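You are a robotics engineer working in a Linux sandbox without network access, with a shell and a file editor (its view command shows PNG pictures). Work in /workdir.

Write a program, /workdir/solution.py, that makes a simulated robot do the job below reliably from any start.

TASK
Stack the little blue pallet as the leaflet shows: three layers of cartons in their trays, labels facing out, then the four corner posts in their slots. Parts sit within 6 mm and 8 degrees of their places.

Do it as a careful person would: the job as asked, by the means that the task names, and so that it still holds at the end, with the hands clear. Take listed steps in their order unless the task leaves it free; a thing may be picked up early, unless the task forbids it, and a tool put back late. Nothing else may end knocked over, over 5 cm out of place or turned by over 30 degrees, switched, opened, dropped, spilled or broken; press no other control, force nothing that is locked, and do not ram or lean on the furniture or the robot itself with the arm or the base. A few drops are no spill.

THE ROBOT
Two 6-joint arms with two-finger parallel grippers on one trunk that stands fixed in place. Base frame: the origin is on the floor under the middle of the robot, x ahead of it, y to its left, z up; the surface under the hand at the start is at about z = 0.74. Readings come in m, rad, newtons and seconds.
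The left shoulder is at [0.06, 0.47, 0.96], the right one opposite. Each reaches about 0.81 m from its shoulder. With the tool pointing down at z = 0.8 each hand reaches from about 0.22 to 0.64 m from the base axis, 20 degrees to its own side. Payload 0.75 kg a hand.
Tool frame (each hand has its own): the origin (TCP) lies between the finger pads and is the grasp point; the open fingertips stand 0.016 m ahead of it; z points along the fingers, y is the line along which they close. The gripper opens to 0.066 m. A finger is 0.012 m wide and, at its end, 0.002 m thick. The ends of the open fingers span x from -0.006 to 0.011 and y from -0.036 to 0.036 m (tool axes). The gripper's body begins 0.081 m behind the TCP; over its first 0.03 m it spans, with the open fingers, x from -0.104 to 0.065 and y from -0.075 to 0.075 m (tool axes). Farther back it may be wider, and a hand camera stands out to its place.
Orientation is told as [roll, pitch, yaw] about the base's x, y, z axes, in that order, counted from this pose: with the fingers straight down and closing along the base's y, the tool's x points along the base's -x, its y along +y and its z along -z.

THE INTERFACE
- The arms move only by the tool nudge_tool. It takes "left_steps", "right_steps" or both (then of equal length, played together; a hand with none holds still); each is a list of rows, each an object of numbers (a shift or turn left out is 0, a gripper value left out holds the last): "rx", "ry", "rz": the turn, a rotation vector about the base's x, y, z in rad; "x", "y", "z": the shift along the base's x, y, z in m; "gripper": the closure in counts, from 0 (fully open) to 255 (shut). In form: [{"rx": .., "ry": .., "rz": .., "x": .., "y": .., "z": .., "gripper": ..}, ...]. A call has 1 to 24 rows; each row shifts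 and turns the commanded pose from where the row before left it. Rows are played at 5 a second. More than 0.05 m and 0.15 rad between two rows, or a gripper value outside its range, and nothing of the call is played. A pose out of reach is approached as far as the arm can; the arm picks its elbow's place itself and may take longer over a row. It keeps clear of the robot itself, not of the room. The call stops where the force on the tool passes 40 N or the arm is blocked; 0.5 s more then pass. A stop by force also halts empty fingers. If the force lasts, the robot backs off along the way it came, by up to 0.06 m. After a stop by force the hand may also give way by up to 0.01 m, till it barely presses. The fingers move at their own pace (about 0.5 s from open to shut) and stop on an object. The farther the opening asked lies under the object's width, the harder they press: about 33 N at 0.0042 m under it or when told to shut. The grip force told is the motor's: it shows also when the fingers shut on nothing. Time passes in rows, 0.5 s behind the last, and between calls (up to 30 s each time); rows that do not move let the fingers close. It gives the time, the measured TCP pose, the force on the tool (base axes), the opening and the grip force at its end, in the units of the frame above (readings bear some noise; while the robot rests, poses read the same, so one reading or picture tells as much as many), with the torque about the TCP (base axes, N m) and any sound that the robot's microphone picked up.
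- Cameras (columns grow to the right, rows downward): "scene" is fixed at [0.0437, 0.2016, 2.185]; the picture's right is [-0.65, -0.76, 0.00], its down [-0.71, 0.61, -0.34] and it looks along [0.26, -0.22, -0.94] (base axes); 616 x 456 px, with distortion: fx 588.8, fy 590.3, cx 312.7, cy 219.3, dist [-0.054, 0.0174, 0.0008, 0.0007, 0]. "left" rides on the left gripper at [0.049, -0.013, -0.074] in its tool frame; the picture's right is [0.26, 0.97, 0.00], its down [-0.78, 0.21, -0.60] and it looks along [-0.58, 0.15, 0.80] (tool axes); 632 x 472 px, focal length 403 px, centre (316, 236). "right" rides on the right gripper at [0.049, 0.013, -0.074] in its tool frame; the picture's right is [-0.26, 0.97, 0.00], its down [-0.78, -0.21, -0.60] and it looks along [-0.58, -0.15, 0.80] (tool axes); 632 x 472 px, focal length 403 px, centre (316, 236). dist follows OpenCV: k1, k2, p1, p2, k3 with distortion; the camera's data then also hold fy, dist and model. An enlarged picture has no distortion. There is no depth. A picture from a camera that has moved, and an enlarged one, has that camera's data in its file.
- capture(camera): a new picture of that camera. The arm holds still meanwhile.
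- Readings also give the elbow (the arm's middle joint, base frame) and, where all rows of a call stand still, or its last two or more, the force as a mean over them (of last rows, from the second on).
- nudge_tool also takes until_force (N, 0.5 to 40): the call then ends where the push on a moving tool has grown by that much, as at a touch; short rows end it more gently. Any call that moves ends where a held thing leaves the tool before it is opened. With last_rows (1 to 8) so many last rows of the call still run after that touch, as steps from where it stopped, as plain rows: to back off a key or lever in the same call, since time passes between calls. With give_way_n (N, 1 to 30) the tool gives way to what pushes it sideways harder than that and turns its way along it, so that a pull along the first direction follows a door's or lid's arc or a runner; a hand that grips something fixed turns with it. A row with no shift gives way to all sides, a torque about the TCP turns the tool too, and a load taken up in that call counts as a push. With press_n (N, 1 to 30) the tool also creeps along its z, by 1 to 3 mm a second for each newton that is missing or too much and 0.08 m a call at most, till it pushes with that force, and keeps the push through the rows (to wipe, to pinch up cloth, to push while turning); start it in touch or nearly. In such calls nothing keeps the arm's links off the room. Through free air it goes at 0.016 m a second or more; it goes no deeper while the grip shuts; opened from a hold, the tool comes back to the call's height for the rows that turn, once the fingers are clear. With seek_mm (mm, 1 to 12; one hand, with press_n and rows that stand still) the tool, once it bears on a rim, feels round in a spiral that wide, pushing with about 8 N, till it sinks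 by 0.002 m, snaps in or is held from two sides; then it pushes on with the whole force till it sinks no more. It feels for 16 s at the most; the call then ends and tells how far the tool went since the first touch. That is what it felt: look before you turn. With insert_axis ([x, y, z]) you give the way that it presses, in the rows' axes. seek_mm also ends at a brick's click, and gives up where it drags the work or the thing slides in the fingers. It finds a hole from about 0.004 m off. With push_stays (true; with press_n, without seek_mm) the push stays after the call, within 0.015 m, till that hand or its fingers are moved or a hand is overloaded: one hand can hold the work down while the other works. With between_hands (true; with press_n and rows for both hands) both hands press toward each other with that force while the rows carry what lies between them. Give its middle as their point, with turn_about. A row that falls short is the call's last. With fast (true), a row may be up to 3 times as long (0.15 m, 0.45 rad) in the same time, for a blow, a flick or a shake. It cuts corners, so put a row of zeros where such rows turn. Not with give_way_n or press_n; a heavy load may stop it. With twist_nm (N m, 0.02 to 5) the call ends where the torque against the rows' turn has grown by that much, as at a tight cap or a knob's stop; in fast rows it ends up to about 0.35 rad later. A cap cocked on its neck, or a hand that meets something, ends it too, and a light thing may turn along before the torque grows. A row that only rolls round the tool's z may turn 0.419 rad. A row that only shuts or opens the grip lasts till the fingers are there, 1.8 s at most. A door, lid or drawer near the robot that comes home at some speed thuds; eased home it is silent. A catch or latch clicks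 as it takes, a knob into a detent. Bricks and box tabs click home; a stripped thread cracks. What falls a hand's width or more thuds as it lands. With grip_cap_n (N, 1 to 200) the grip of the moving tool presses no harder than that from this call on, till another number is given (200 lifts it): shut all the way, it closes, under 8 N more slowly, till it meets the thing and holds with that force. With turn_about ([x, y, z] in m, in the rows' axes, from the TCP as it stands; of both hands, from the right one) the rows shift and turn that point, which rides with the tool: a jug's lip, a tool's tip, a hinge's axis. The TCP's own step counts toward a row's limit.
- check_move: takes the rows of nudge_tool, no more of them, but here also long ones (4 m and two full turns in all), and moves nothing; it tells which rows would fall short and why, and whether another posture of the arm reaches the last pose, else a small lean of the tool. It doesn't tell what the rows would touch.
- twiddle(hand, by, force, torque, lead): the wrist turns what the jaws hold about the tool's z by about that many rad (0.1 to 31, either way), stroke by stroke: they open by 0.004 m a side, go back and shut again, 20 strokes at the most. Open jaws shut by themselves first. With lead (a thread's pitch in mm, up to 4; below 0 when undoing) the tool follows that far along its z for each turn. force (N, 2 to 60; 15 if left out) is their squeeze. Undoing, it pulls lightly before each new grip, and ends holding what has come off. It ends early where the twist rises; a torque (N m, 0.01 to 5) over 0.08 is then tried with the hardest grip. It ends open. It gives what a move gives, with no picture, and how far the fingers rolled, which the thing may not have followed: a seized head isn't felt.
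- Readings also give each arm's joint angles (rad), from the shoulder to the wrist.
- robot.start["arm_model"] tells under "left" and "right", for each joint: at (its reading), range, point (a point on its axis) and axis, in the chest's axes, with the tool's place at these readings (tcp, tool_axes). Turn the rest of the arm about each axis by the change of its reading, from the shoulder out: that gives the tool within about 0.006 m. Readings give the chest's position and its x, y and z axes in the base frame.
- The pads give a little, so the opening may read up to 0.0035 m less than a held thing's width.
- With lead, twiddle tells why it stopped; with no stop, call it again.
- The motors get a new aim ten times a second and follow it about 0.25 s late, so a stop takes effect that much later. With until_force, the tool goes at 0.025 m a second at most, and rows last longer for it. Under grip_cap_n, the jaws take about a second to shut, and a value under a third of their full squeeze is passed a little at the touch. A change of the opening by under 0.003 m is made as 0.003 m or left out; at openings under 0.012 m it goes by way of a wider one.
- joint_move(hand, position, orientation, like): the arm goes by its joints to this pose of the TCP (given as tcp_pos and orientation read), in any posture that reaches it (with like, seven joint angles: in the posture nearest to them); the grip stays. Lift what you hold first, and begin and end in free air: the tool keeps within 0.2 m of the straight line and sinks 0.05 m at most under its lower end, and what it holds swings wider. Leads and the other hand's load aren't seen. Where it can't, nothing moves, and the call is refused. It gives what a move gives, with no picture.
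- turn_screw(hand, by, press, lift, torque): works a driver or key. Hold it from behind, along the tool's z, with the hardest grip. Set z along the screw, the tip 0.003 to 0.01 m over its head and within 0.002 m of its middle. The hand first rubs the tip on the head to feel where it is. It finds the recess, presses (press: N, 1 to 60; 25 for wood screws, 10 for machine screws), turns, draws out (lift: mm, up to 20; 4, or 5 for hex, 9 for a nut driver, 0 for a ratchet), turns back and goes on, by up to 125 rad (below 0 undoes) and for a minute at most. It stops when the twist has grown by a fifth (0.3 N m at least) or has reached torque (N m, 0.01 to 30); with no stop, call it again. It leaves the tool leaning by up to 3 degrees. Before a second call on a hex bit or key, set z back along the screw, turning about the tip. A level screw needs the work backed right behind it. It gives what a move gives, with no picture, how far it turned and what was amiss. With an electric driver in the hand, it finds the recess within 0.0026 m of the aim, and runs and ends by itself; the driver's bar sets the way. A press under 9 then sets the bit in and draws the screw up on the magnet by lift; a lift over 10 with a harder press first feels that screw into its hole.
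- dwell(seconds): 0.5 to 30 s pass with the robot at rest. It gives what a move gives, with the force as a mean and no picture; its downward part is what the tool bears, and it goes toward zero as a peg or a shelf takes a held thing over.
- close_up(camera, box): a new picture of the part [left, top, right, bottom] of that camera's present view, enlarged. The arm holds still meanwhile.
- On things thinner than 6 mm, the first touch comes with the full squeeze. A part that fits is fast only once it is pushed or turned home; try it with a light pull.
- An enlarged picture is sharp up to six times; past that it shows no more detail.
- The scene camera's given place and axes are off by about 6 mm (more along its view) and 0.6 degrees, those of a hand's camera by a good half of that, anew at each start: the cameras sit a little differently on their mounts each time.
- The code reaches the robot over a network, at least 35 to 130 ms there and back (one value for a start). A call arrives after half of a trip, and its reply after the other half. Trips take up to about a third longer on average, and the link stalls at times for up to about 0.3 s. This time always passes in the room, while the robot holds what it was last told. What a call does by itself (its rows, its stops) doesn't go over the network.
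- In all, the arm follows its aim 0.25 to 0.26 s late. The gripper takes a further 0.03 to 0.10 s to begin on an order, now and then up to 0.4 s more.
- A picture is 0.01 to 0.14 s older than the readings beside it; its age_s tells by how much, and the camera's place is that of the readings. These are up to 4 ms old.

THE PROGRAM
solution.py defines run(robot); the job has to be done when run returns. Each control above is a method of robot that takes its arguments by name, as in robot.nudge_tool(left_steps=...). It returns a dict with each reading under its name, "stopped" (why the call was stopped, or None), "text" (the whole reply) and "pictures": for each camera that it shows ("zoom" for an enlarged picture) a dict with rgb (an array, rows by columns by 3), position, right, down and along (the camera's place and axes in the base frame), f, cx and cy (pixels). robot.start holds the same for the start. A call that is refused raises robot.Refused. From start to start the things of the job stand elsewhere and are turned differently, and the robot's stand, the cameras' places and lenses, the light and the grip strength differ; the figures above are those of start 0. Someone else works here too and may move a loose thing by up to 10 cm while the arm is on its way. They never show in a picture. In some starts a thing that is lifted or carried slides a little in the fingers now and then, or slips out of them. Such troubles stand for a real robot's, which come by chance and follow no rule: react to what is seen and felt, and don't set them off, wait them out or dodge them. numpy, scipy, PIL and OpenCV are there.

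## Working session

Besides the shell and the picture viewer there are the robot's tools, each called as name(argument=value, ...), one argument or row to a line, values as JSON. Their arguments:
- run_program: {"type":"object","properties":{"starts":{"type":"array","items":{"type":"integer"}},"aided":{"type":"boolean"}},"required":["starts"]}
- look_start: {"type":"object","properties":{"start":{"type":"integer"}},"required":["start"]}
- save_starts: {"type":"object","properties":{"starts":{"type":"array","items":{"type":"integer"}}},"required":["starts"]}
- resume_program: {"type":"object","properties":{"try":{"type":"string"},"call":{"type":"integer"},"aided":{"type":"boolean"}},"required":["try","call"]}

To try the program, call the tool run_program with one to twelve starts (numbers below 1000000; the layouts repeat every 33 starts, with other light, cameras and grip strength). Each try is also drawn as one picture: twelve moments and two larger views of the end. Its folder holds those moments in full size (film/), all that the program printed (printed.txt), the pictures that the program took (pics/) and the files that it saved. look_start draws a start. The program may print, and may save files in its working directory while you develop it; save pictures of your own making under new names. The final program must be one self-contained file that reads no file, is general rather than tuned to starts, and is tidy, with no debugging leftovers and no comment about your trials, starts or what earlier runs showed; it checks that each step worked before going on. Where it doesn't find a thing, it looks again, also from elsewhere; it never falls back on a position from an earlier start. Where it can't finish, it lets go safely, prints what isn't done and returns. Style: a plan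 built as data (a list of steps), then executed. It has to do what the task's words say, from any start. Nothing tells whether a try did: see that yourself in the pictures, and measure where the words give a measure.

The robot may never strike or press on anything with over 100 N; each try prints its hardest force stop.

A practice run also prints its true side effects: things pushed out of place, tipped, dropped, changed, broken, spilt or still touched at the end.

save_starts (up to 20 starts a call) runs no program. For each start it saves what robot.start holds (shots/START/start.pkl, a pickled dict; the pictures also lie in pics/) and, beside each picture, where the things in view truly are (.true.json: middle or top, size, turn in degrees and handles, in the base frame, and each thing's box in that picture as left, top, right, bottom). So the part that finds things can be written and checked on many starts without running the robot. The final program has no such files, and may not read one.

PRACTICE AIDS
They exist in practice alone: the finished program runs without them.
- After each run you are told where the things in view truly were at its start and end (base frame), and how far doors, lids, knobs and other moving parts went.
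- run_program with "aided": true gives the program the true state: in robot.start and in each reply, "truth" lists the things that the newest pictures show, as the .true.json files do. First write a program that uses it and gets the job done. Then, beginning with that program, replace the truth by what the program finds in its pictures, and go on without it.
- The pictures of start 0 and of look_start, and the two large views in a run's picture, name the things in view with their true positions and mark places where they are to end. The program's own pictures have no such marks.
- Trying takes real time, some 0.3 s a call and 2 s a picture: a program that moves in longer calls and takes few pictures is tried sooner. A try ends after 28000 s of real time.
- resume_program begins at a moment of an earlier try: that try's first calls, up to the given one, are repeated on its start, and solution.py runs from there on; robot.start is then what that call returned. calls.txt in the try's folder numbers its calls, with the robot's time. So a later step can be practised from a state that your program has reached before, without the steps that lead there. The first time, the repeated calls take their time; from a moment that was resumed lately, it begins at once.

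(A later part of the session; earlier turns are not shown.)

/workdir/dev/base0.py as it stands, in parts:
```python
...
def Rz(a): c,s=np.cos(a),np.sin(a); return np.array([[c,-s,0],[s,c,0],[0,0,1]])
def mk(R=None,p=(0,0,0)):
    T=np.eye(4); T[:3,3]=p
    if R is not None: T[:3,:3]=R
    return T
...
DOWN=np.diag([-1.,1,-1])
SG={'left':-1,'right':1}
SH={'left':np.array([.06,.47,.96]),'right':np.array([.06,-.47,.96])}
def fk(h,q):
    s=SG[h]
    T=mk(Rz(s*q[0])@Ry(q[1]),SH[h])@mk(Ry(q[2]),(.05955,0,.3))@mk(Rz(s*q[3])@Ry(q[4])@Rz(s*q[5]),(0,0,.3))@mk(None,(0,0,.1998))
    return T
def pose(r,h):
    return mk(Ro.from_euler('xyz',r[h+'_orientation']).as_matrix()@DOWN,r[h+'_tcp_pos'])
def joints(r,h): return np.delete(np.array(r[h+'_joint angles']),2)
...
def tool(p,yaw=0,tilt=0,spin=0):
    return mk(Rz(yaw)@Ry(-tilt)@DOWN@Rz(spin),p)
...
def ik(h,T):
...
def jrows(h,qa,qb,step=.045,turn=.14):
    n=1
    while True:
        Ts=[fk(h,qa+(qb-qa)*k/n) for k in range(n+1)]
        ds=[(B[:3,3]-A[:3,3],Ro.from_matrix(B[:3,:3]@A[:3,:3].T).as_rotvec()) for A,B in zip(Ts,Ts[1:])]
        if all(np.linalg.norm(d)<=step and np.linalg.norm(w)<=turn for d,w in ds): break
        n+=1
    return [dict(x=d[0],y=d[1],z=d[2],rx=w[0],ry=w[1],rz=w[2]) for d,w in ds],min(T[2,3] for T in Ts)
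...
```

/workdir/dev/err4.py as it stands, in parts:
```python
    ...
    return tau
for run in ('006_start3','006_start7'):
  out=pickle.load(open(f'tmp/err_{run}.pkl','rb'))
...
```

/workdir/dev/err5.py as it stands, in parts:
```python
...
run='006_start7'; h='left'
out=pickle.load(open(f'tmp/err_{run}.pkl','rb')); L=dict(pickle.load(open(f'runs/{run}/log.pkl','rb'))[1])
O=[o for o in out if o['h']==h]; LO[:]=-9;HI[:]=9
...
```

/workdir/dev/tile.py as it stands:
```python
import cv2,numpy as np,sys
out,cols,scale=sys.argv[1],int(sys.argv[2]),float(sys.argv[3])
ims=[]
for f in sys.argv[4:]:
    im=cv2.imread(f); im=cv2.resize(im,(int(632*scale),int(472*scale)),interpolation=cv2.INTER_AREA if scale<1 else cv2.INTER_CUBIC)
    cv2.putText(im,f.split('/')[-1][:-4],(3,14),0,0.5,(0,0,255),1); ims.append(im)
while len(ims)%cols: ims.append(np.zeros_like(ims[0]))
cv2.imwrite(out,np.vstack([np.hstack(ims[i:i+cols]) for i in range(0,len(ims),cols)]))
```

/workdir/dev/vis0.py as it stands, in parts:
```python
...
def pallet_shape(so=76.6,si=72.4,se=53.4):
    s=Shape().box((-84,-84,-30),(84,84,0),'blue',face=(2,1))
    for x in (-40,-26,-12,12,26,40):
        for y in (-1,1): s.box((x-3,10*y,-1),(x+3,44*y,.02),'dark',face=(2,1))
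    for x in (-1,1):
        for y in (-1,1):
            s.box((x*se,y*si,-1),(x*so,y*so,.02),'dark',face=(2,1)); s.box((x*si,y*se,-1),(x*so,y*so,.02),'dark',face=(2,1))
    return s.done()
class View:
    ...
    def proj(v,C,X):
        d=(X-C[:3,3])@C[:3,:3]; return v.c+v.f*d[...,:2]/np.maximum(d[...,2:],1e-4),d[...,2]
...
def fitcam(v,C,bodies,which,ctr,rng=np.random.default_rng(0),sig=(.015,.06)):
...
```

```bash
cd /workdir; cat $(ls -d runs/* | tail -1)/printed.txt
```

```text
go       2.4 lag [ 0.17  0.77 -0.82 -1.38  0.20  1.39] mm [-3.20 -1.10  2.40] F [1.0, 0.6, 1.6]
dwell    3.4 lag [ 0.17  0.77 -1.00 -1.26  0.37  1.39] mm [-3.20 -1.30  1.80] F [1.0, 0.4, 2.1]
dwell2   6.0 lag [ 0.17  0.77 -1.11 -1.26  0.37  1.28] mm [-3.40 -1.40  1.30] F [-0.9, -1.1, 1.6]
zero     6.7 lag [ 0.17  0.77 -1.11 -1.26  0.37  1.28] mm [-3.40 -1.40  1.20] F [0.2, -0.1, 2.3]
go       9.9 lag [ 0.67 -0.34  1.01 -0.57 -0.75  1.07] mm [ 2.10 -0.90  4.40] F [5.1, -0.1, 1.2]
dwell    10.9 lag [ 0.67 -0.28  0.90 -0.69 -0.87  1.07] mm [ 1.10 -0.50  3.90] F [5.5, -1.3, 0.2]
dwell2   13.4 lag [ 0.67 -0.17  0.84 -0.69 -0.98  1.07] mm [ 0.70 -0.50  3.70] F [4.6, -0.2, -0.3]
zero     14.2 lag [ 0.67 -0.17  0.84 -0.69 -0.98  1.07] mm [ 0.60 -0.50  3.70] F [3.5, -0.3, -0.8]
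go       17.4 lag [-0.00  0.54 -1.51 -1.03  0.20  1.16] mm [-6.70 -2.60 -3.80] F [-4.5, -4.1, 1.0]
dwell    18.4 lag [-0.00  0.48 -1.28 -0.97  0.20  1.16] mm [-5.80 -2.10 -3.70] F [-5.0, -4.9, 0.2]
dwell2   20.9 lag [-0.00  0.48 -1.23 -0.97  0.20  1.16] mm [-5.30 -1.90 -3.50] F [-4.6, -3.6, 0.7]
zero     21.7 lag [-0.00  0.48 -1.23 -0.97  0.26  1.16] mm [-5.30 -1.80 -3.40] F [-3.8, -3.3, 0.4]
0:2      22.6 lag [ 0.01  0.53 -1.36 -1.12  0.39  1.13] mm [-5.60 -1.90 -3.50] F [-5.0, -5.4, -0.3]
0:2      23.3 lag [ 0.09  0.64 -1.56 -1.39  0.58  1.28] mm [-5.70 -2.40 -3.40] F [-5.9, -4.8, -0.3]
0:2      24.0 lag [ 0.22  0.57 -1.47 -1.42  0.43  1.43] mm [-5.10 -2.80 -2.80] F [-6.8, -5.2, 0.2]
0:2      24.8 lag [ 0.18  0.57 -1.33 -1.40  0.34  1.35] mm [-5.00 -2.00 -2.40] F [-5.8, -4.4, -1.0]
0:2      25.5 lag [ 0.14  0.68 -1.54 -1.39  0.54  1.34] mm [-5.30 -2.00 -2.60] F [-6.1, -3.9, -0.6]
0:-2     26.3 lag [ 0.35  0.40 -1.05 -1.63  0.34  1.70] mm [-3.00 -2.00 -2.80] F [-1.9, -0.8, 0.5]
0:-2     27.0 lag [ 0.45  0.12 -0.55 -1.65  0.15  1.60] mm [-1.30 -1.80 -2.90] F [1.9, 1.1, 1.5]
0:-2     27.8 lag [ 0.49 -0.17 -0.18 -1.67 -0.05  1.68] mm [-0.60 -1.50 -4.00] F [2.9, 2.0, 0.2]
0:-2     28.5 lag [ 0.64 -0.44 -0.16 -1.70 -0.13  1.94] mm [-0.10 -3.00 -6.60] F [4.4, 3.3, 0.7]
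0:-2     29.3 lag [ 0.51 -0.72 -0.31 -1.66 -0.03  1.79] mm [-1.00 -3.10 -9.70] F [5.5, 4.9, -0.3]
0:-2     30.0 lag [ 0.44 -1.00 -0.41 -1.57  0.02  1.76] mm [-1.90 -2.90 -12.70] F [7.5, 5.3, -1.1]
0:-2     30.8 lag [ 0.49 -1.21 -0.34 -1.66  0.00  1.80] mm [-1.60 -3.10 -14.30] F [7.3, 6.1, -1.9]
0:-2     31.5 lag [ 0.36 -1.14 -0.39 -1.57  0.11  1.77] mm [-2.60 -2.30 -14.30] F [7.2, 6.0, -1.6]
dwell    32.6 lag [ 0.36 -1.08 -0.50 -1.57  0.11  1.77] mm [-2.70 -2.70 -13.70] F [7.1, 5.7, -2.4]
dwell2   35.1 lag [ 0.36 -0.97 -0.62 -1.57  0.11  1.66] mm [-2.90 -2.80 -13.40] F [6.4, 5.3, -1.1]
zero     35.9 lag [ 0.36 -0.97 -0.62 -1.57  0.11  1.66] mm [-3.00 -2.90 -13.30] F [5.7, 4.7, -1.9]
2:2      36.6 lag [ 0.36 -1.12 -0.77 -1.54  0.41  1.61] mm [-3.00 -2.90 -15.20] F [4.8, 3.9, -2.6]
2:2      37.4 lag [ 0.36 -1.16 -0.92 -1.50  0.32  1.56] mm [-3.60 -3.40 -16.50] F [1.5, 1.1, -2.9]
2:2      38.1 lag [ 0.36 -1.19 -1.08 -1.46  0.34  1.52] mm [-4.30 -3.90 -18.40] F [1.1, 1.7, -2.7]
2:2      38.9 lag [ 0.36 -1.16 -1.24 -1.43  0.47  1.47] mm [-4.70 -4.30 -19.20] F [1.1, 1.1, -4.1]
2:2      39.6 lag [ 0.36 -1.08 -1.41 -1.39  0.43  1.43] mm [-4.90 -4.80 -19.00] F [1.5, 0.3, -3.7]
2:-2     40.4 lag [ 0.36 -0.94 -1.13 -1.43  0.13  1.47] mm [-4.80 -4.70 -16.60] F [1.7, -0.2, -3.0]
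2:-2     41.1 lag [ 0.36 -0.79 -0.97 -1.46  0.05  1.52] mm [-4.30 -4.10 -13.90] F [1.6, 1.8, -1.0]
2:-2     41.9 lag [ 0.36 -0.58 -0.81 -1.50  0.15  1.56] mm [-3.40 -3.10 -11.30] F [5.3, 3.2, -0.1]
2:-2     42.6 lag [ 0.36 -0.43 -0.65 -1.54  0.01  1.61] mm [-3.10 -2.80 -9.00] F [1.7, 1.7, 0.3]
2:-2     43.4 lag [ 0.36 -0.28 -0.62 -1.57  0.11  1.66] mm [-2.30 -2.10 -6.80] F [5.3, 3.2, 0.0]
2:-2     44.1 lag [ 0.36 -0.13 -0.52 -1.61  0.04  1.82] mm [-1.90 -1.70 -4.50] F [3.1, 1.7, 1.3]
2:-2     44.8 lag [ 0.36  0.03 -0.49 -1.65  0.02  1.75] mm [-1.80 -1.60 -2.80] F [3.6, 2.6, 1.2]
2:-2     45.6 lag [ 0.36  0.19 -0.58 -1.68  0.01  1.80] mm [-1.80 -1.70 -1.70] F [1.8, 2.1, 1.6]
dwell    46.7 lag [ 0.36  0.19 -0.58 -1.68  0.01  1.80] mm [-1.90 -1.80 -1.90] F [2.3, 2.2, 1.5]
dwell2   49.2 lag [ 0.36  0.19 -0.63 -1.68  0.12  1.80] mm [-2.30 -1.90 -2.40] F [2.4, 0.3, 1.0]
zero     50.0 lag [ 0.36  0.19 -0.63 -1.68  0.12  1.80] mm [-2.30 -1.90 -2.60] F [1.1, 1.3, 0.7]
up       51.1 lag [ 0.25 -1.07 -1.34 -1.10  0.54  0.92] mm [-2.30 -1.70 -19.40] F [0.1, 0.4, -3.2]
dwell    52.2 lag [ 0.25 -1.07 -1.22 -1.10  0.37  1.04] mm [-2.60 -1.80 -18.40] F [0.7, -0.2, -3.3]
dwell2   54.7 lag [ 0.25 -1.01 -1.17 -1.10  0.37  1.04] mm [-2.50 -1.60 -17.10] F [3.3, 2.4, -3.1]
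zero     55.5 lag [ 0.25 -1.01 -1.17 -1.10  0.37  1.04] mm [-2.50 -1.60 -16.80] F [2.9, 2.1, -1.9]
down     56.6 lag [ 0.36  0.82 -0.86 -1.57  0.12  1.69] mm [-2.10 -2.00  2.60] F [-0.2, 1.6, 2.6]
dwell    57.7 lag [ 0.36  0.82 -0.98 -1.57  0.35  1.69] mm [-2.30 -2.00  2.30] F [0.8, 0.2, 2.1]
dwell2   60.2 lag [ 0.36  0.70 -0.98 -1.57  0.35  1.69] mm [-2.70 -2.10  1.50] F [0.5, 0.4, 2.2]
zero     61.0 lag [ 0.36  0.70 -1.03 -1.57  0.35  1.69] mm [-2.80 -2.10  1.30] F [0.2, 0.2, 1.4]
```

```bash
cd /workdir
cat > dev/rk.py <<'E'
exec(open('dev/base0.py').read())
L=dict(pickle.load(open('runs/005_start1/log.pkl','rb')))
p=L['rack']['pictures']['zoom']
im=cv2.resize(p['rgb'][:,:,::-1],None,fx=2.5,fy=2.5,interpolation=cv2.INTER_CUBIC)[50:1020,280:1250]
cv2.imwrite('tmp/a.png',im)
E
python3 dev/rk.py
```

```text
(no output)
```

View /workdir/tmp/a.png

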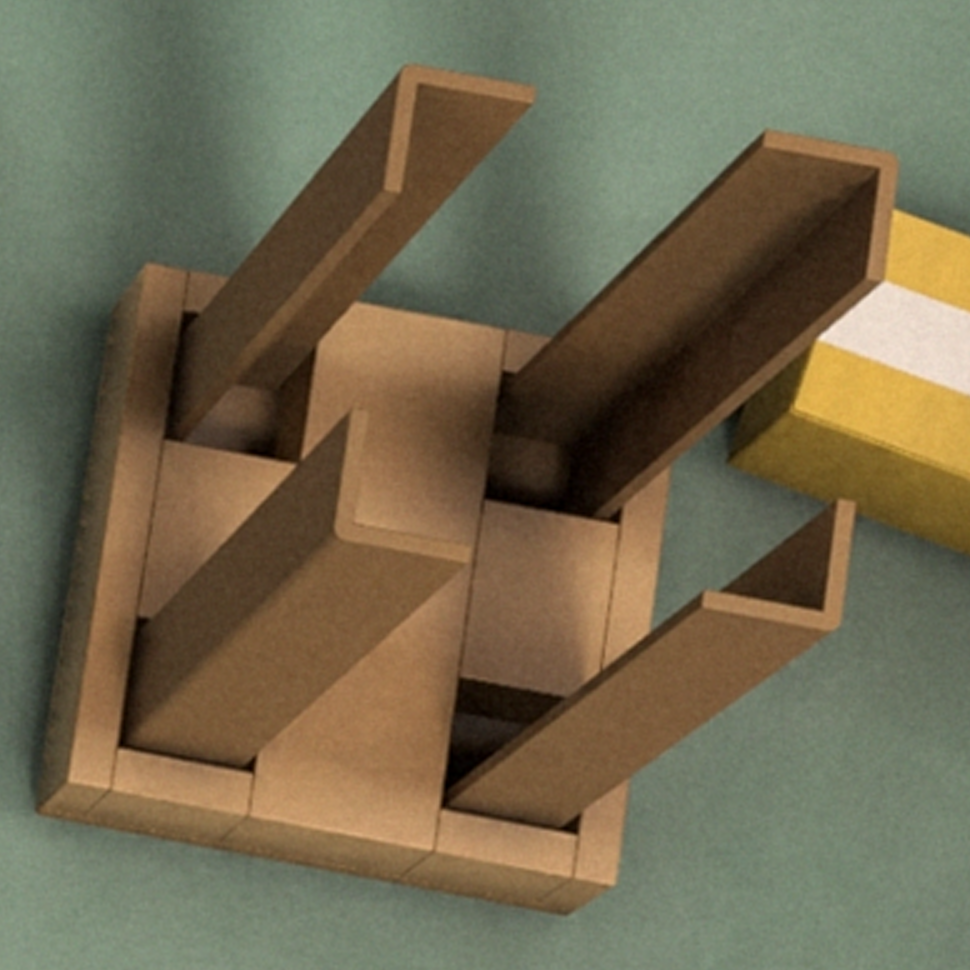

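```bash
cd /workdir; cat > dev/rk2.py <<'E'
exec(open('dev/base0.py').read()); exec(open('dev/vis0.py').read())
from scipy.optimize import least_squares
LL=dict(pickle.load(open('runs/005_start1/log.pkl','rb')))
vp=View(LL['pal']['pictures']['zoom']); P=mk(Rz(np.radians(-99)),(.519,-.073,.77))
C,S,inl,e,H=fitcam(vp,vp.T,[(pallet_shape(),P)],[0],P[:3,3],sig=(.01,.005)); print(inl.mean(),C[:3,3]-vp.T[:3,3])
v=View(LL['rack']['pictures']['zoom']); C=v.T.copy()
f=lambda u,w:np.array([(u+280+.5)/2.5-.5,(w+50+.5)/2.5-.5])
# local x = picture up, y = picture left
def model(x):
    a,h,po,pi,t,leg,H=x[3:]
    return [((a,a,h),(146,264)),((-a,a,h),(68,782)),((-a,-a,h),(615,885)),((-a,a,0),(38,812)),((-a,-a,0),(570,913)),
    ((-po,po,h),(119,746)),((-po,pi,h),(254,771)),((-po,-pi,h),(443,807)),((-po,-po,h),(578,832)),((pi,po,h),(164,440)),((pi,-pi,h),(485,498)),((pi,-po,h),(620,521)),((po,-pi,h),(502,372)),((po,po,h),(184,312)),
    ((t,t-leg,H),(534,87)),((t-leg,t,H),(384,189)),((t,-t+leg,H),(765,131)),((t-leg,-t,H),(884,281)),((-t+leg,t,H),(351,408)),((-t,t-leg,H),(468,563)),((-t,-t+leg,H),(701,606)),((-t+leg,-t,H),(855,502))]
def res(x):
    m=model(x); X=np.array([p for p,_ in m])*1e-3@Rz(x[2]).T+[x[0],x[1],.74]
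    return (v.proj(C,X)[0]-np.array([f(*u) for _,u in m])).ravel()
r=least_squares(res,[.52,-.44,0,48,25,40,16,39,22,160]); print(r.x,np.abs(r.fun).max())
E
python3 dev/rk2.py
```

```text
0.8741379310344828 [-0.0045  0.0034 -0.0082]
[  0.5279  -0.4384  -0.1398  50.4197  27.4254  42.2417  17.4367  40.9147  21.9878 174.8931] 2.016955682497155
```

```bash
cd /workdir; cat > dev/reach.py <<'E'
exec(open('dev/base0.py').read())
import json
def layout(s):
    th={}
    for c in ['scene','left','right']:
        for t in json.load(open(f'shots/{s}/pics/000_{c}.true.json'))['things']: th[(t['name'],tuple(t['centre']))]=t
    return list(th.values())
def wd(h,p,az,tilt):
    T=tool(p,az,tilt); return np.linalg.norm(T[:3,3]-.1998*T[:3,2]-SH[h])
def mintilt(p,azs,lim=.59,hands=SG):
    for t in range(0,76,5):
        for h in hands:
            for az in azs:
                if wd(h,p,az,np.radians(t))<lim: return f'{h[0]}{t}'
    return 'XX'
if __name__=='__main__':
  for s in range(33):
    th=layout(s); p=[t for t in th if 'pallet' in t['name']][0]; yaw=np.radians((p['yaw']+45)%90-45); c=np.array(p['centre']); c[2]=0
    o=f'{s:2d} posts '
    for sx,sy in((-1,-1),(1,-1),(-1,1),(1,1)):
        o+=mintilt(c+Rz(yaw)@[sx*.069,sy*.069,.912],yaw+np.arange(4)*np.pi/2).ljust(4)
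    for m in (1,-1):
        o+=' | '
        for k in range(4):
            R=Rz(yaw+k*np.pi/2); pp=c+R@[.0,.044,.805]
            o+=mintilt(pp,yaw+k*np.pi/2+np.array([0,np.pi])).ljust(4)
        break
    o+=' | '
    for t in th:
        if 'carton' in t['name']:
            a=np.radians(t['yaw']); r=mintilt(np.array(t['centre'])+[0,0,.01],[a,a+np.pi])
            if r[1:] not in('0','5','10'): o+=r+' '
    print(o)
E
python3 dev/reach.py
```

```text
 0 posts r0  r30 r15 r60  | r25 r0  r5  XX   | XX 
 1 posts r0  r15 l20 l60  | r30 r0  r0  r20  | 
 2 posts r0  r20 l0  l20  | l5  r0  r0  l25  | l65 
 3 posts r0  r30 l0  l15  | l0  l0  r10 l25  | 
 4 posts l10 l55 l0  l15  | l0  l0  l15 l20  | XX XX r45 
 5 posts r10 r45 l15 l55  | l35 r30 r25 XX   | 
 6 posts r20 r65 l10 l55  | l35 l30 r40 XX   | XX r30 
 7 posts r0  r25 l0  l40  | l20 r10 r10 r30  | 
 8 posts r5  r40 l15 l55  | l35 r25 r30 r50  | r55 
 9 posts r0  r30 r20 r70  | r30 r5  r10 XX   | 
10 posts r0  r35 l5  l40  | l20 r15 r15 r40  | 
11 posts r0  r25 l0  l30  | l10 r5  r5  r30  | XX r20 
12 posts r0  r40 l25 XX   | r40 r25 r20 XX   | 
13 posts r25 XX  l10 l50  | l30 l40 l55 XX   | 
14 posts r0  r30 l5  l45  | l25 r10 r10 r35  | XX 
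15 posts r25 r70 l10 l55  | l30 r45 l50 XX   | 
16 posts r5  r40 l10 l50  | l30 r25 r25 XX   | r30 
17 posts l25 XX  l0  l30  | l10 l10 l35 l50  | XX 
18 posts l15 l65 l0  l20  | l0  l0  l25 l25  | XX 
19 posts r0  r35 r30 XX   | r35 r15 r15 XX   | 
20 posts r0  r30 l0  l40  | l20 r10 r10 r40  | 
21 posts r5  r45 l0  l25  | l5  l5  r30 l40  | XX 
22 posts r0  r5  r5  r40  | r5  r0  r0  r5   | r15 
23 posts l25 XX  l0  l25  | l5  l5  l35 l40  | 
24 posts r5  r45 l15 l50  | r45 l35 r25 XX   | 
25 posts r0  r35 l5  l35  | l30 r15 r15 l45  | r60 
26 posts r20 r70 l0  l35  | l15 l15 l40 XX   | r15 
27 posts r10 r50 l25 XX   | l50 r30 r30 XX   | 
28 posts r0  r35 r30 XX   | r45 r15 r15 r60  | r40 
29 posts r0  r35 l5  l45  | l25 r15 r15 l65  | r20 
30 posts l10 l50 l0  l10  | l0  l0  l10 l10  | XX 
31 posts l5  l45 l0  l10  | l0  l0  l10 l15  | XX 
32 posts r25 r75 l5  l40  | l25 l20 r50 l60  | 
```

```bash
cd /workdir; cat > dev/e4.py <<'E'
LOG=[]
def run(robot):
    cmd={h:ik(h,pose(robot.start,h)) for h in SG}
    last={}
    def goq(h,q,step=.045,**kw):
        rows,_=jrows(h,cmd[h],q,step)
        for i in range(0,len(rows),24):
            r=robot.nudge_tool(**{h+'_steps':rows[i:i+24]},**kw)
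            if r['stopped']: print('STOP',r['stopped'])
        cmd[h]=q; last.update(r)
        print(h,r[h+'_tcp_pos'],(pose(r,h)[:3,3]-fk(h,q)[:3,3])*1000,r[h+'_force'],[(t['centre'],t['yaw']) for t in r.get('truth',[]) if 'pallet' in t['name']])
        return r
    def go(h,T,**kw): return goq(h,ik(h,T),**kw)
    def cap(c,name,box=None):
        rr=robot.dwell(seconds=.5)
        r=robot.capture(camera=c) if box is None else robot.close_up(camera=c,box=box)
        r['read']=rr; LOG.append((name,r)); return r
    go('left',tool([.33,.16,1.0],-np.pi/2,.95))
    for k,yaw in enumerate((0,np.pi/2)):
        go('right',tool([.35,-.03,1.0],yaw))
        for g in (0,255):
            robot.nudge_tool(right_steps=[{'gripper':g}])
            cap('left',f'g{k}{g}'); cap('left',f'z{k}{g}',[190,150,450,345]); cap('right',f'r{k}{g}')
    for g in (0,40,80,120,160,200,230,245,255):
        r=robot.nudge_tool(right_steps=[{'gripper':g}]); print(g,r['right_finger_gap'],r['right_grip_force'],r['clock'])
    go('left',tool([.30,.45,1.1]))
    t=robot.dwell(seconds=.5)['clock']
    T=tool([.40,-.05,.86],0,.4)
    r=robot.joint_move(hand='right',position=list(T[:3,3]),orientation=list(Ro.from_matrix(T[:3,:3]@DOWN).as_euler('xyz')),like=list(np.insert(ik('right',T),2,0)))
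    cmd['right']=ik('right',T); print(r['text'],r['clock']-t,np.degrees(cmd['right']-joints(r,'right')))
    go('right',tool([.40,-.05,.772],0,.4))
    for x in (.42,.44,.46,.48,.50): go('right',tool([x,-.05,.772],0,.4),step=.005); cap('scene','p%g'%x)
    go('right',tool([.46,-.05,.86],0,.4))
    pickle.dump(LOG,open('log.pkl','wb'))
E
cat dev/base0.py dev/e4.py > solution.py
```

```text
(no output)
```

run_program(
  starts=[7],
  aided=true,
)

```text
start 7: the program ran to its end; ended at 58 s after 60 calls; force stops 0; side effects: none; picture: runs/008_start7/film.png
truly, at the start (base frame, m): model pallet middle [0.51, -0.022, 0.755], turned -99.0 degrees; layer tray middle [0.571, 0.208, 0.747], turned -88.0 degrees; small carton middle [0.502, -0.46, 0.76], turned 92.0 degrees; small carton middle [0.342, 0.004, 0.76], turned -53.0 degrees; small carton middle [0.466, 0.41, 0.76], turned -80.0 degrees; small carton middle [0.37, 0.398, 0.76], turned 98.0 degrees; layer tray middle [0.595, -0.209, 0.747], turned -86.0 degrees; small carton middle [0.46, -0.315, 0.76], turned 49.0 degrees; small carton middle [0.386, -0.527, 0.76], turned -151.0 degrees; small carton middle [0.352, -0.384, 0.76], turned 135.0 degrees; small carton middle [0.356, -0.249, 0.76], turned -74.0 degrees; layer tray middle [0.65, 0.408, 0.747], turned 23.0 degrees; small carton middle [0.43, 0.246, 0.76], turned -101.0 degrees; small carton middle [0.337, 0.218, 0.76], turned 43.0 degrees; small carton middle [0.42, 0.137, 0.76], turned -90.0 degrees; small carton middle [0.304, 0.112, 0.76], turned -3.0 degrees
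truly, at the end (base frame, m): model pallet middle [0.58, -0.015, 0.755], turned -88.0 degrees; layer tray middle [0.571, 0.208, 0.747], turned -88.0 degrees; small carton middle [0.502, -0.46, 0.76], turned 92.0 degrees; small carton middle [0.342, 0.004, 0.76], turned -53.0 degrees; small carton middle [0.466, 0.41, 0.76], turned -80.0 degrees; small carton middle [0.37, 0.398, 0.76], turned 98.0 degrees; layer tray middle [0.595, -0.209, 0.747], turned -86.0 degrees; small carton middle [0.46, -0.315, 0.76], turned 49.0 degrees; small carton middle [0.386, -0.527, 0.76], turned -151.0 degrees; small carton middle [0.352, -0.384, 0.76], turned 135.0 degrees; small carton middle [0.356, -0.249, 0.76], turned -74.0 degrees; layer tray middle [0.65, 0.408, 0.747], turned 23.0 degrees; small carton middle [0.43, 0.246, 0.76], turned -101.0 degrees; small carton middle [0.337, 0.218, 0.76], turned 43.0 degrees; small carton middle [0.42, 0.137, 0.76], turned -90.0 degrees; small carton middle [0.304, 0.112, 0.76], turned -3.0 degrees
left [0.33, 0.1587, 0.9982] [-0.  -1.3 -1.8] [6.0, -3.0, -0.9] [([0.51, -0.022, 0.755], -99.0)]
right [0.3482, -0.0353, 0.9986] [-1.8 -5.3 -1.4] [-5.6, -7.0, -2.0] [([0.51, -0.022, 0.755], -99.0)]
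right [0.348, -0.0307, 0.9989] [-2.  -0.7 -1.1] [-5.7, -9.3, -2.9] [([0.51, -0.022, 0.755], -99.0)]
0 0.0658 0.1 27.4
40 0.0559 0.0 28.3
80 0.0449 0.0 29.3
120 0.0349 0.0 30.2
160 0.0249 0.0 31.2
200 0.0139 0.0 32.1
230 0.0058 0.1 32.9
245 0.0034 0.1 34.1
255 0.0 26.1 34.9
left [0.3002, 0.4478, 1.1003] [ 0.2 -2.2  0.3] [0.6, 0.7, -3.5] [([0.51, -0.022, 0.755], -99.0)]
clock: 42.3
left_tcp_pos: [0.3006, 0.4484, 1.1014]
left_orientation: [-0.018, 0.012, -0.004]
left_force: [1.2, -0.1, -2.2]
left_wrist_torque: [-0.06, -0.13, -0.02]
left_finger_gap: 0.066
left_grip_force: 0.0
left_joint angles: [0.075, -0.372, 0.0, 1.808, 0.017, 1.716, 0.073]
left_elbow: [0.0069, 0.4739, 1.2611]
right_tcp_pos: [0.3981, -0.0548, 0.8412]
right_orientation: [-0.035, -0.379, 0.009]
right_force: [5.5, 7.9, -1.5]
right_wrist_torque: [-0.1, 0.08, -0.03]
right_finger_gap: 0.0
right_grip_force: 25.4
right_joint angles: [1.011, 0.654, 0.0, 1.384, -0.412, 0.965, 1.222]
right_elbow: [0.1819, -0.2749, 1.162]
chest position: [-0.0001, -0.0, 0.96]
chest axes: [[1.0, 0.0, 0.0], [0.0, 1.0, 0.0], [0.0, 0.0, 1.0]] 2.0 [ 0.0986 -1.9714 -0.0416 -0.1633 -0.2475  0.0184]
right [0.4003, -0.0523, 0.7704] [ 0.3 -2.3 -1.6] [0.2, 1.7, 1.3] [([0.51, -0.022, 0.755], -99.0)]
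right [0.4154, -0.0537, 0.7645] [-4.6 -3.7 -7.5] [-4.8, -5.5, 2.9] [([0.51, -0.022, 0.755], -99.0)]
right [0.4341, -0.0518, 0.7631] [-5.9 -1.8 -8.9] [-5.9, -6.0, 0.6] [([0.524, -0.021, 0.755], -96.0)]
right [0.4535, -0.0526, 0.7626] [-6.5 -2.6 -9.4] [-5.7, -7.3, 1.5] [([0.542, -0.019, 0.755], -93.0)]
right [0.4733, -0.0519, 0.7623] [-6.7 -1.9 -9.7] [-6.1, -6.6, 1.7] [([0.56, -0.017, 0.755], -90.0)]
right [0.4931, -0.0511, 0.7624] [-6.9 -1.1 -9.6] [-7.5, -8.8, 3.1] [([0.58, -0.015, 0.755], -88.0)]
right [0.4573, -0.053, 0.8375] [ -2.7  -3.  -22.5] [6.0, 7.8, -2.3] [([0.58, -0.015, 0.755], -88.0)]
```

```bash
cd /workdir; cd $(ls -d runs/* | tail -1); head -14 printed.txt; ls pics/*.png | tr '\n' ' '; python3 /workdir/dev/tile.py /workdir/tmp/a.png 2 1.4 pics/*zoom.png
```

```text
left [0.33, 0.1587, 0.9982] [-0.  -1.3 -1.8] [6.0, -3.0, -0.9] [([0.51, -0.022, 0.755], -99.0)]
right [0.3482, -0.0353, 0.9986] [-1.8 -5.3 -1.4] [-5.6, -7.0, -2.0] [([0.51, -0.022, 0.755], -99.0)]
right [0.348, -0.0307, 0.9989] [-2.  -0.7 -1.1] [-5.7, -9.3, -2.9] [([0.51, -0.022, 0.755], -99.0)]
0 0.0658 0.1 27.4
40 0.0559 0.0 28.3
80 0.0449 0.0 29.3
120 0.0349 0.0 30.2
160 0.0249 0.0 31.2
200 0.0139 0.0 32.1
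230 0.0058 0.1 32.9
245 0.0034 0.1 34.1
255 0.0 26.1 34.9
left [0.3002, 0.4478, 1.1003] [ 0.2 -2.2  0.3] [0.6, 0.7, -3.5] [([0.51, -0.022, 0.755], -99.0)]
clock: 42.3
pics/000_left.png pics/000_right.png pics/000_scene.png pics/006_left.png pics/008_zoom.png pics/010_right.png pics/014_left.png pics/016_zoom.png pics/018_right.png pics/023_left.png pics/025_zoom.png pics/027_right.png pics/031_left.png pics/033_zoom.png pics/035_right.png pics/055_scene.png pics/058_scene.png pics/061_scene.png pics/064_scene.png pics/067_scene.png 
```

View /workdir/tmp/a.png

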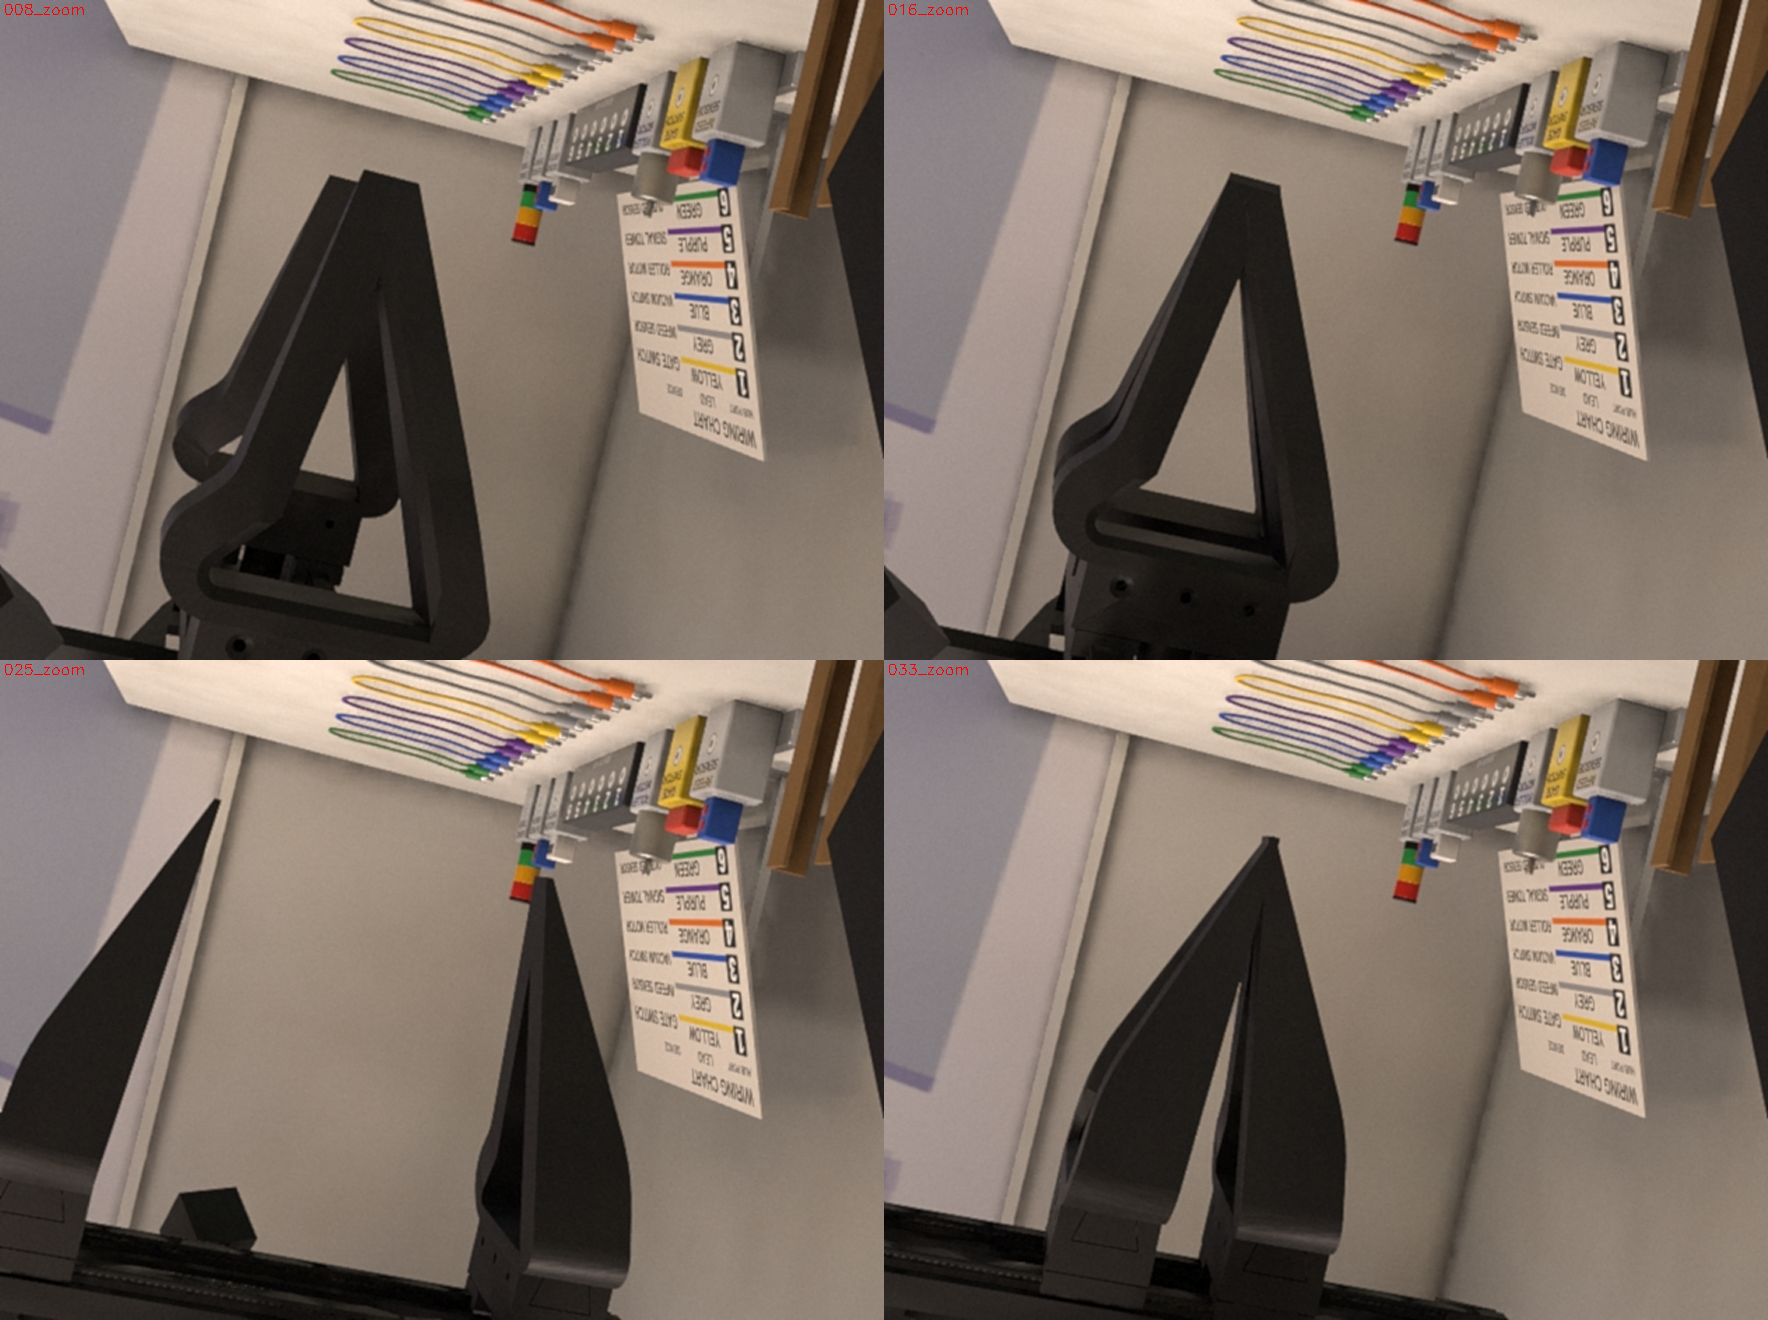

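```bash
cd /workdir
cat > dev/reach2.py <<'E'
exec(open('dev/reach.py').read().split("if __name__")[0])
def skew(t):
    a=np.radians(t['yaw']); u=np.array([np.cos(a),np.sin(a),0]); w=np.array([-u[1],u[0],0]); c=np.array(t['centre'])+[0,0,.005]
    for g in range(0,60,5):
        for ph in range(0,61,5):
            for h in SG:
                for su in(1,-1):
                    for sw in (1,-1):
                        z=np.cos(np.radians(g))*(np.sin(np.radians(ph))*u*su-[0,0,np.cos(np.radians(ph))])+np.sin(np.radians(g))*w*sw
                        if np.linalg.norm(c-.02*su*u-.2*z-SH[h])<.592: return g,ph,h
for s in range(33):
    for t in layout(s):
        if 'carton' in t['name']:
            r=skew(t)
            if r[0]>0 or r[1]>40:
                d=np.array(t['centre'])-SH[r[2]]; al=(np.degrees(np.arctan2(d[1],d[0]))-t['yaw']+90)%180-90
                print(s,t['centre'][:2],'d %.2f al %d'%(np.hypot(*d[:2]),al),r)
E
python3 dev/reach2.py; python3 - <<'E'
import pickle,numpy as np,cv2
ims=[]
for s in (0,4,6,11,14,17,18,21,25,28,30,31):
    p=pickle.load(open(f'/workdir/shots/{s}/start.pkl','rb'))['pictures']['scene']
    X,Y=np.meshgrid(np.arange(.95,.2,-.0025),np.arange(.7,-.8,-.0025),indexing='ij')
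    d=np.stack([X,Y,0*X+.76],-1)-p['position']; z=d@p['along']; x=d@p['right']/z; y=d@p['down']/z; r=x*x+y*y; k=1+p['dist'][0]*r+p['dist'][1]*r*r
    im=cv2.remap(p['rgb'],(p['cx']+p['f']*x*k).astype('f'),(p['cy']+p['f']*y*k).astype('f'),cv2.INTER_CUBIC)
    cv2.putText(im,str(s),(5,25),0,0.9,(255,0,0),2); ims.append(im)
cv2.imwrite('/workdir/tmp/a.png',np.vstack([np.hstack(ims[i:i+3]) for i in range(0,12,3)])[:,:,::-1])
E
```

```text
0 [0.757, -0.388] d 0.70 al -67 (25, 25, 'right')
2 [0.623, -0.024] d 0.75 al 16 (0, 50, 'left')
4 [0.639, 0.051] d 0.71 al 59 (20, 45, 'left')
6 [0.76, -0.233] d 0.74 al -45 (15, 55, 'right')
11 [0.638, -0.064] d 0.71 al -54 (15, 40, 'right')
14 [0.692, -0.466] d 0.63 al 87 (15, 0, 'right')
17 [0.686, -0.229] d 0.67 al 78 (20, 20, 'right')
18 [0.716, -0.306] d 0.68 al 88 (25, 0, 'right')
21 [0.661, 0.064] d 0.73 al 49 (15, 50, 'left')
25 [0.746, -0.272] d 0.71 al -35 (0, 50, 'right')
30 [0.653, 0.081] d 0.71 al 64 (25, 30, 'left')
31 [0.66, 0.196] d 0.66 al 87 (20, 0, 'left')
```

View /workdir/tmp/a.png

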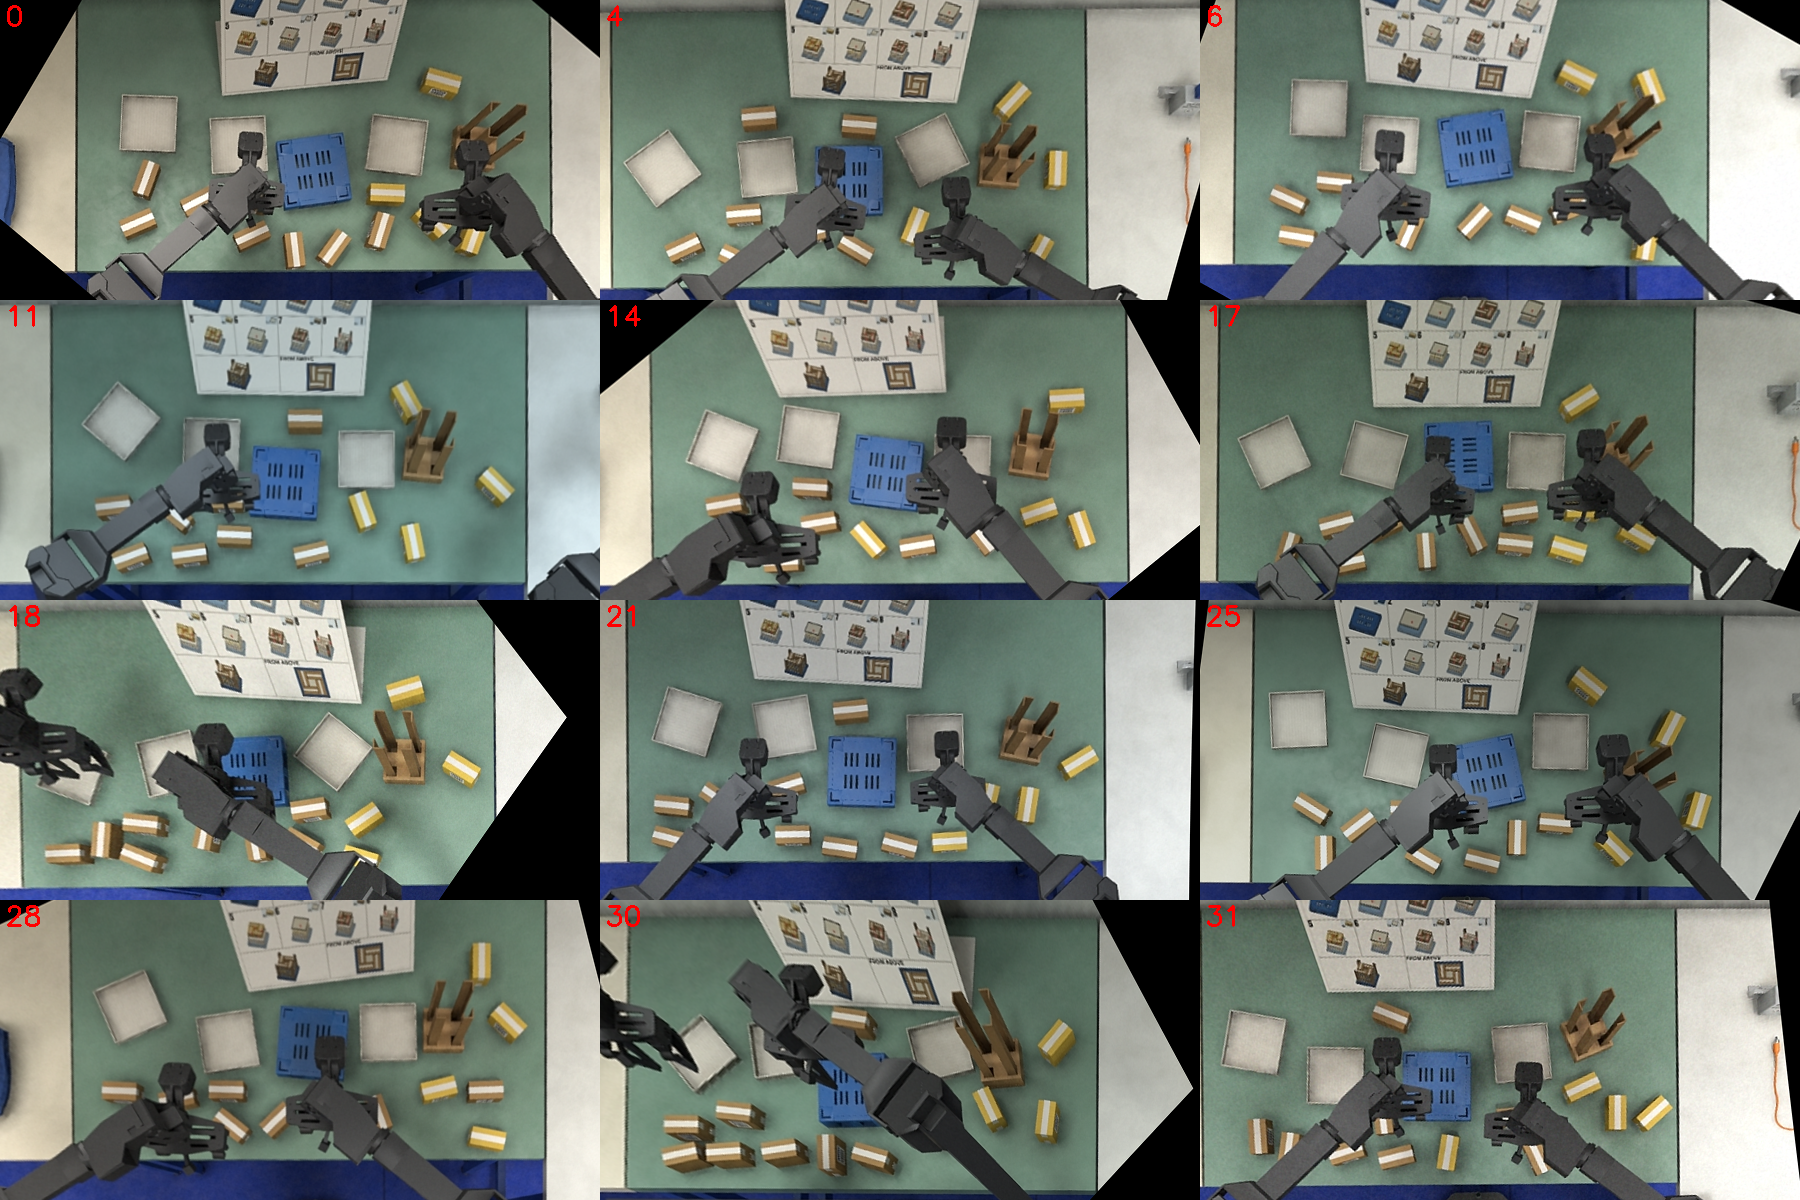

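```bash
cd /workdir; export OMP_NUM_THREADS=1 OPENBLAS_NUM_THREADS=1; cat > dev/geo.py <<'E'
exec(open('dev/base0.py').read()); exec(open('dev/vis0.py').read())
run='006_start3'
out=pickle.load(open(f'tmp/err_{run}.pkl','rb')); tr,L=pickle.load(open(f'runs/{run}/log.pkl','rb')); L=dict(L)
def patch(v,C,O,u,w,su,sw,res=.0002):
    a,b=np.meshgrid(np.arange(-su,su,res),np.arange(sw,-sw,-res)); X=O+a[...,None]*u+b[...,None]*w
    uv,z=v.proj(C,X); uv=uv.astype('f'); return cv2.remap(v.rgb,uv[...,0],uv[...,1],cv2.INTER_CUBIC)
best=[]
for o in out:
    if 's' in o['name'][4:]: continue
    v=View(L[o['name']]['pictures'][o['h']]); C=o['C']
    for k,t in enumerate(tr):
        if 'carton' not in t['name']: continue
        R=Rz(np.radians(t['yaw'])); c=np.array(t['centre'])
        for f,(n,d) in enumerate(((R[:,1],.022),(-R[:,1],.022),(R[:,0],.042),(np.array([0,0,1.]),.02))):
            O=c+n*d; uv,z=v.proj(C,O); e=C[:3,3]-O
            if z>0 and 60<uv[0]<570 and 50<uv[1]<400 and v.rgb[int(uv[1])-30:int(uv[1])+30,int(uv[0])-50:int(uv[0])+50].max(2).min()>(25 if f<2 else 60): best.append((f,(e@n)/np.linalg.norm(e)**2.5,k,o['name'],O,n,R,C,o['h']))
ims=[]
for f in range(4):
    seen=set(); row=[]
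    for b in sorted([b for b in best if b[0]==f],key=lambda b:-b[1]):
        if b[2] in seen: continue
        seen.add(b[2]); v=View(L[b[3]]['pictures'][b[8]]); n=b[5]
        u,w=(np.cross([0,0,1.],n),np.array([0,0,1.])) if f<3 else (b[6][:,0],b[6][:,1])
        row.append(patch(v,b[7],b[4],u,w,.05,.026)[:260,:500])
        if len(row)==3: break
    ims.append(np.hstack(row))
cv2.imwrite('tmp/a.png',np.vstack(ims)[:,:,::-1])
E
python3 dev/geo.py
```

```text
(no output)
```

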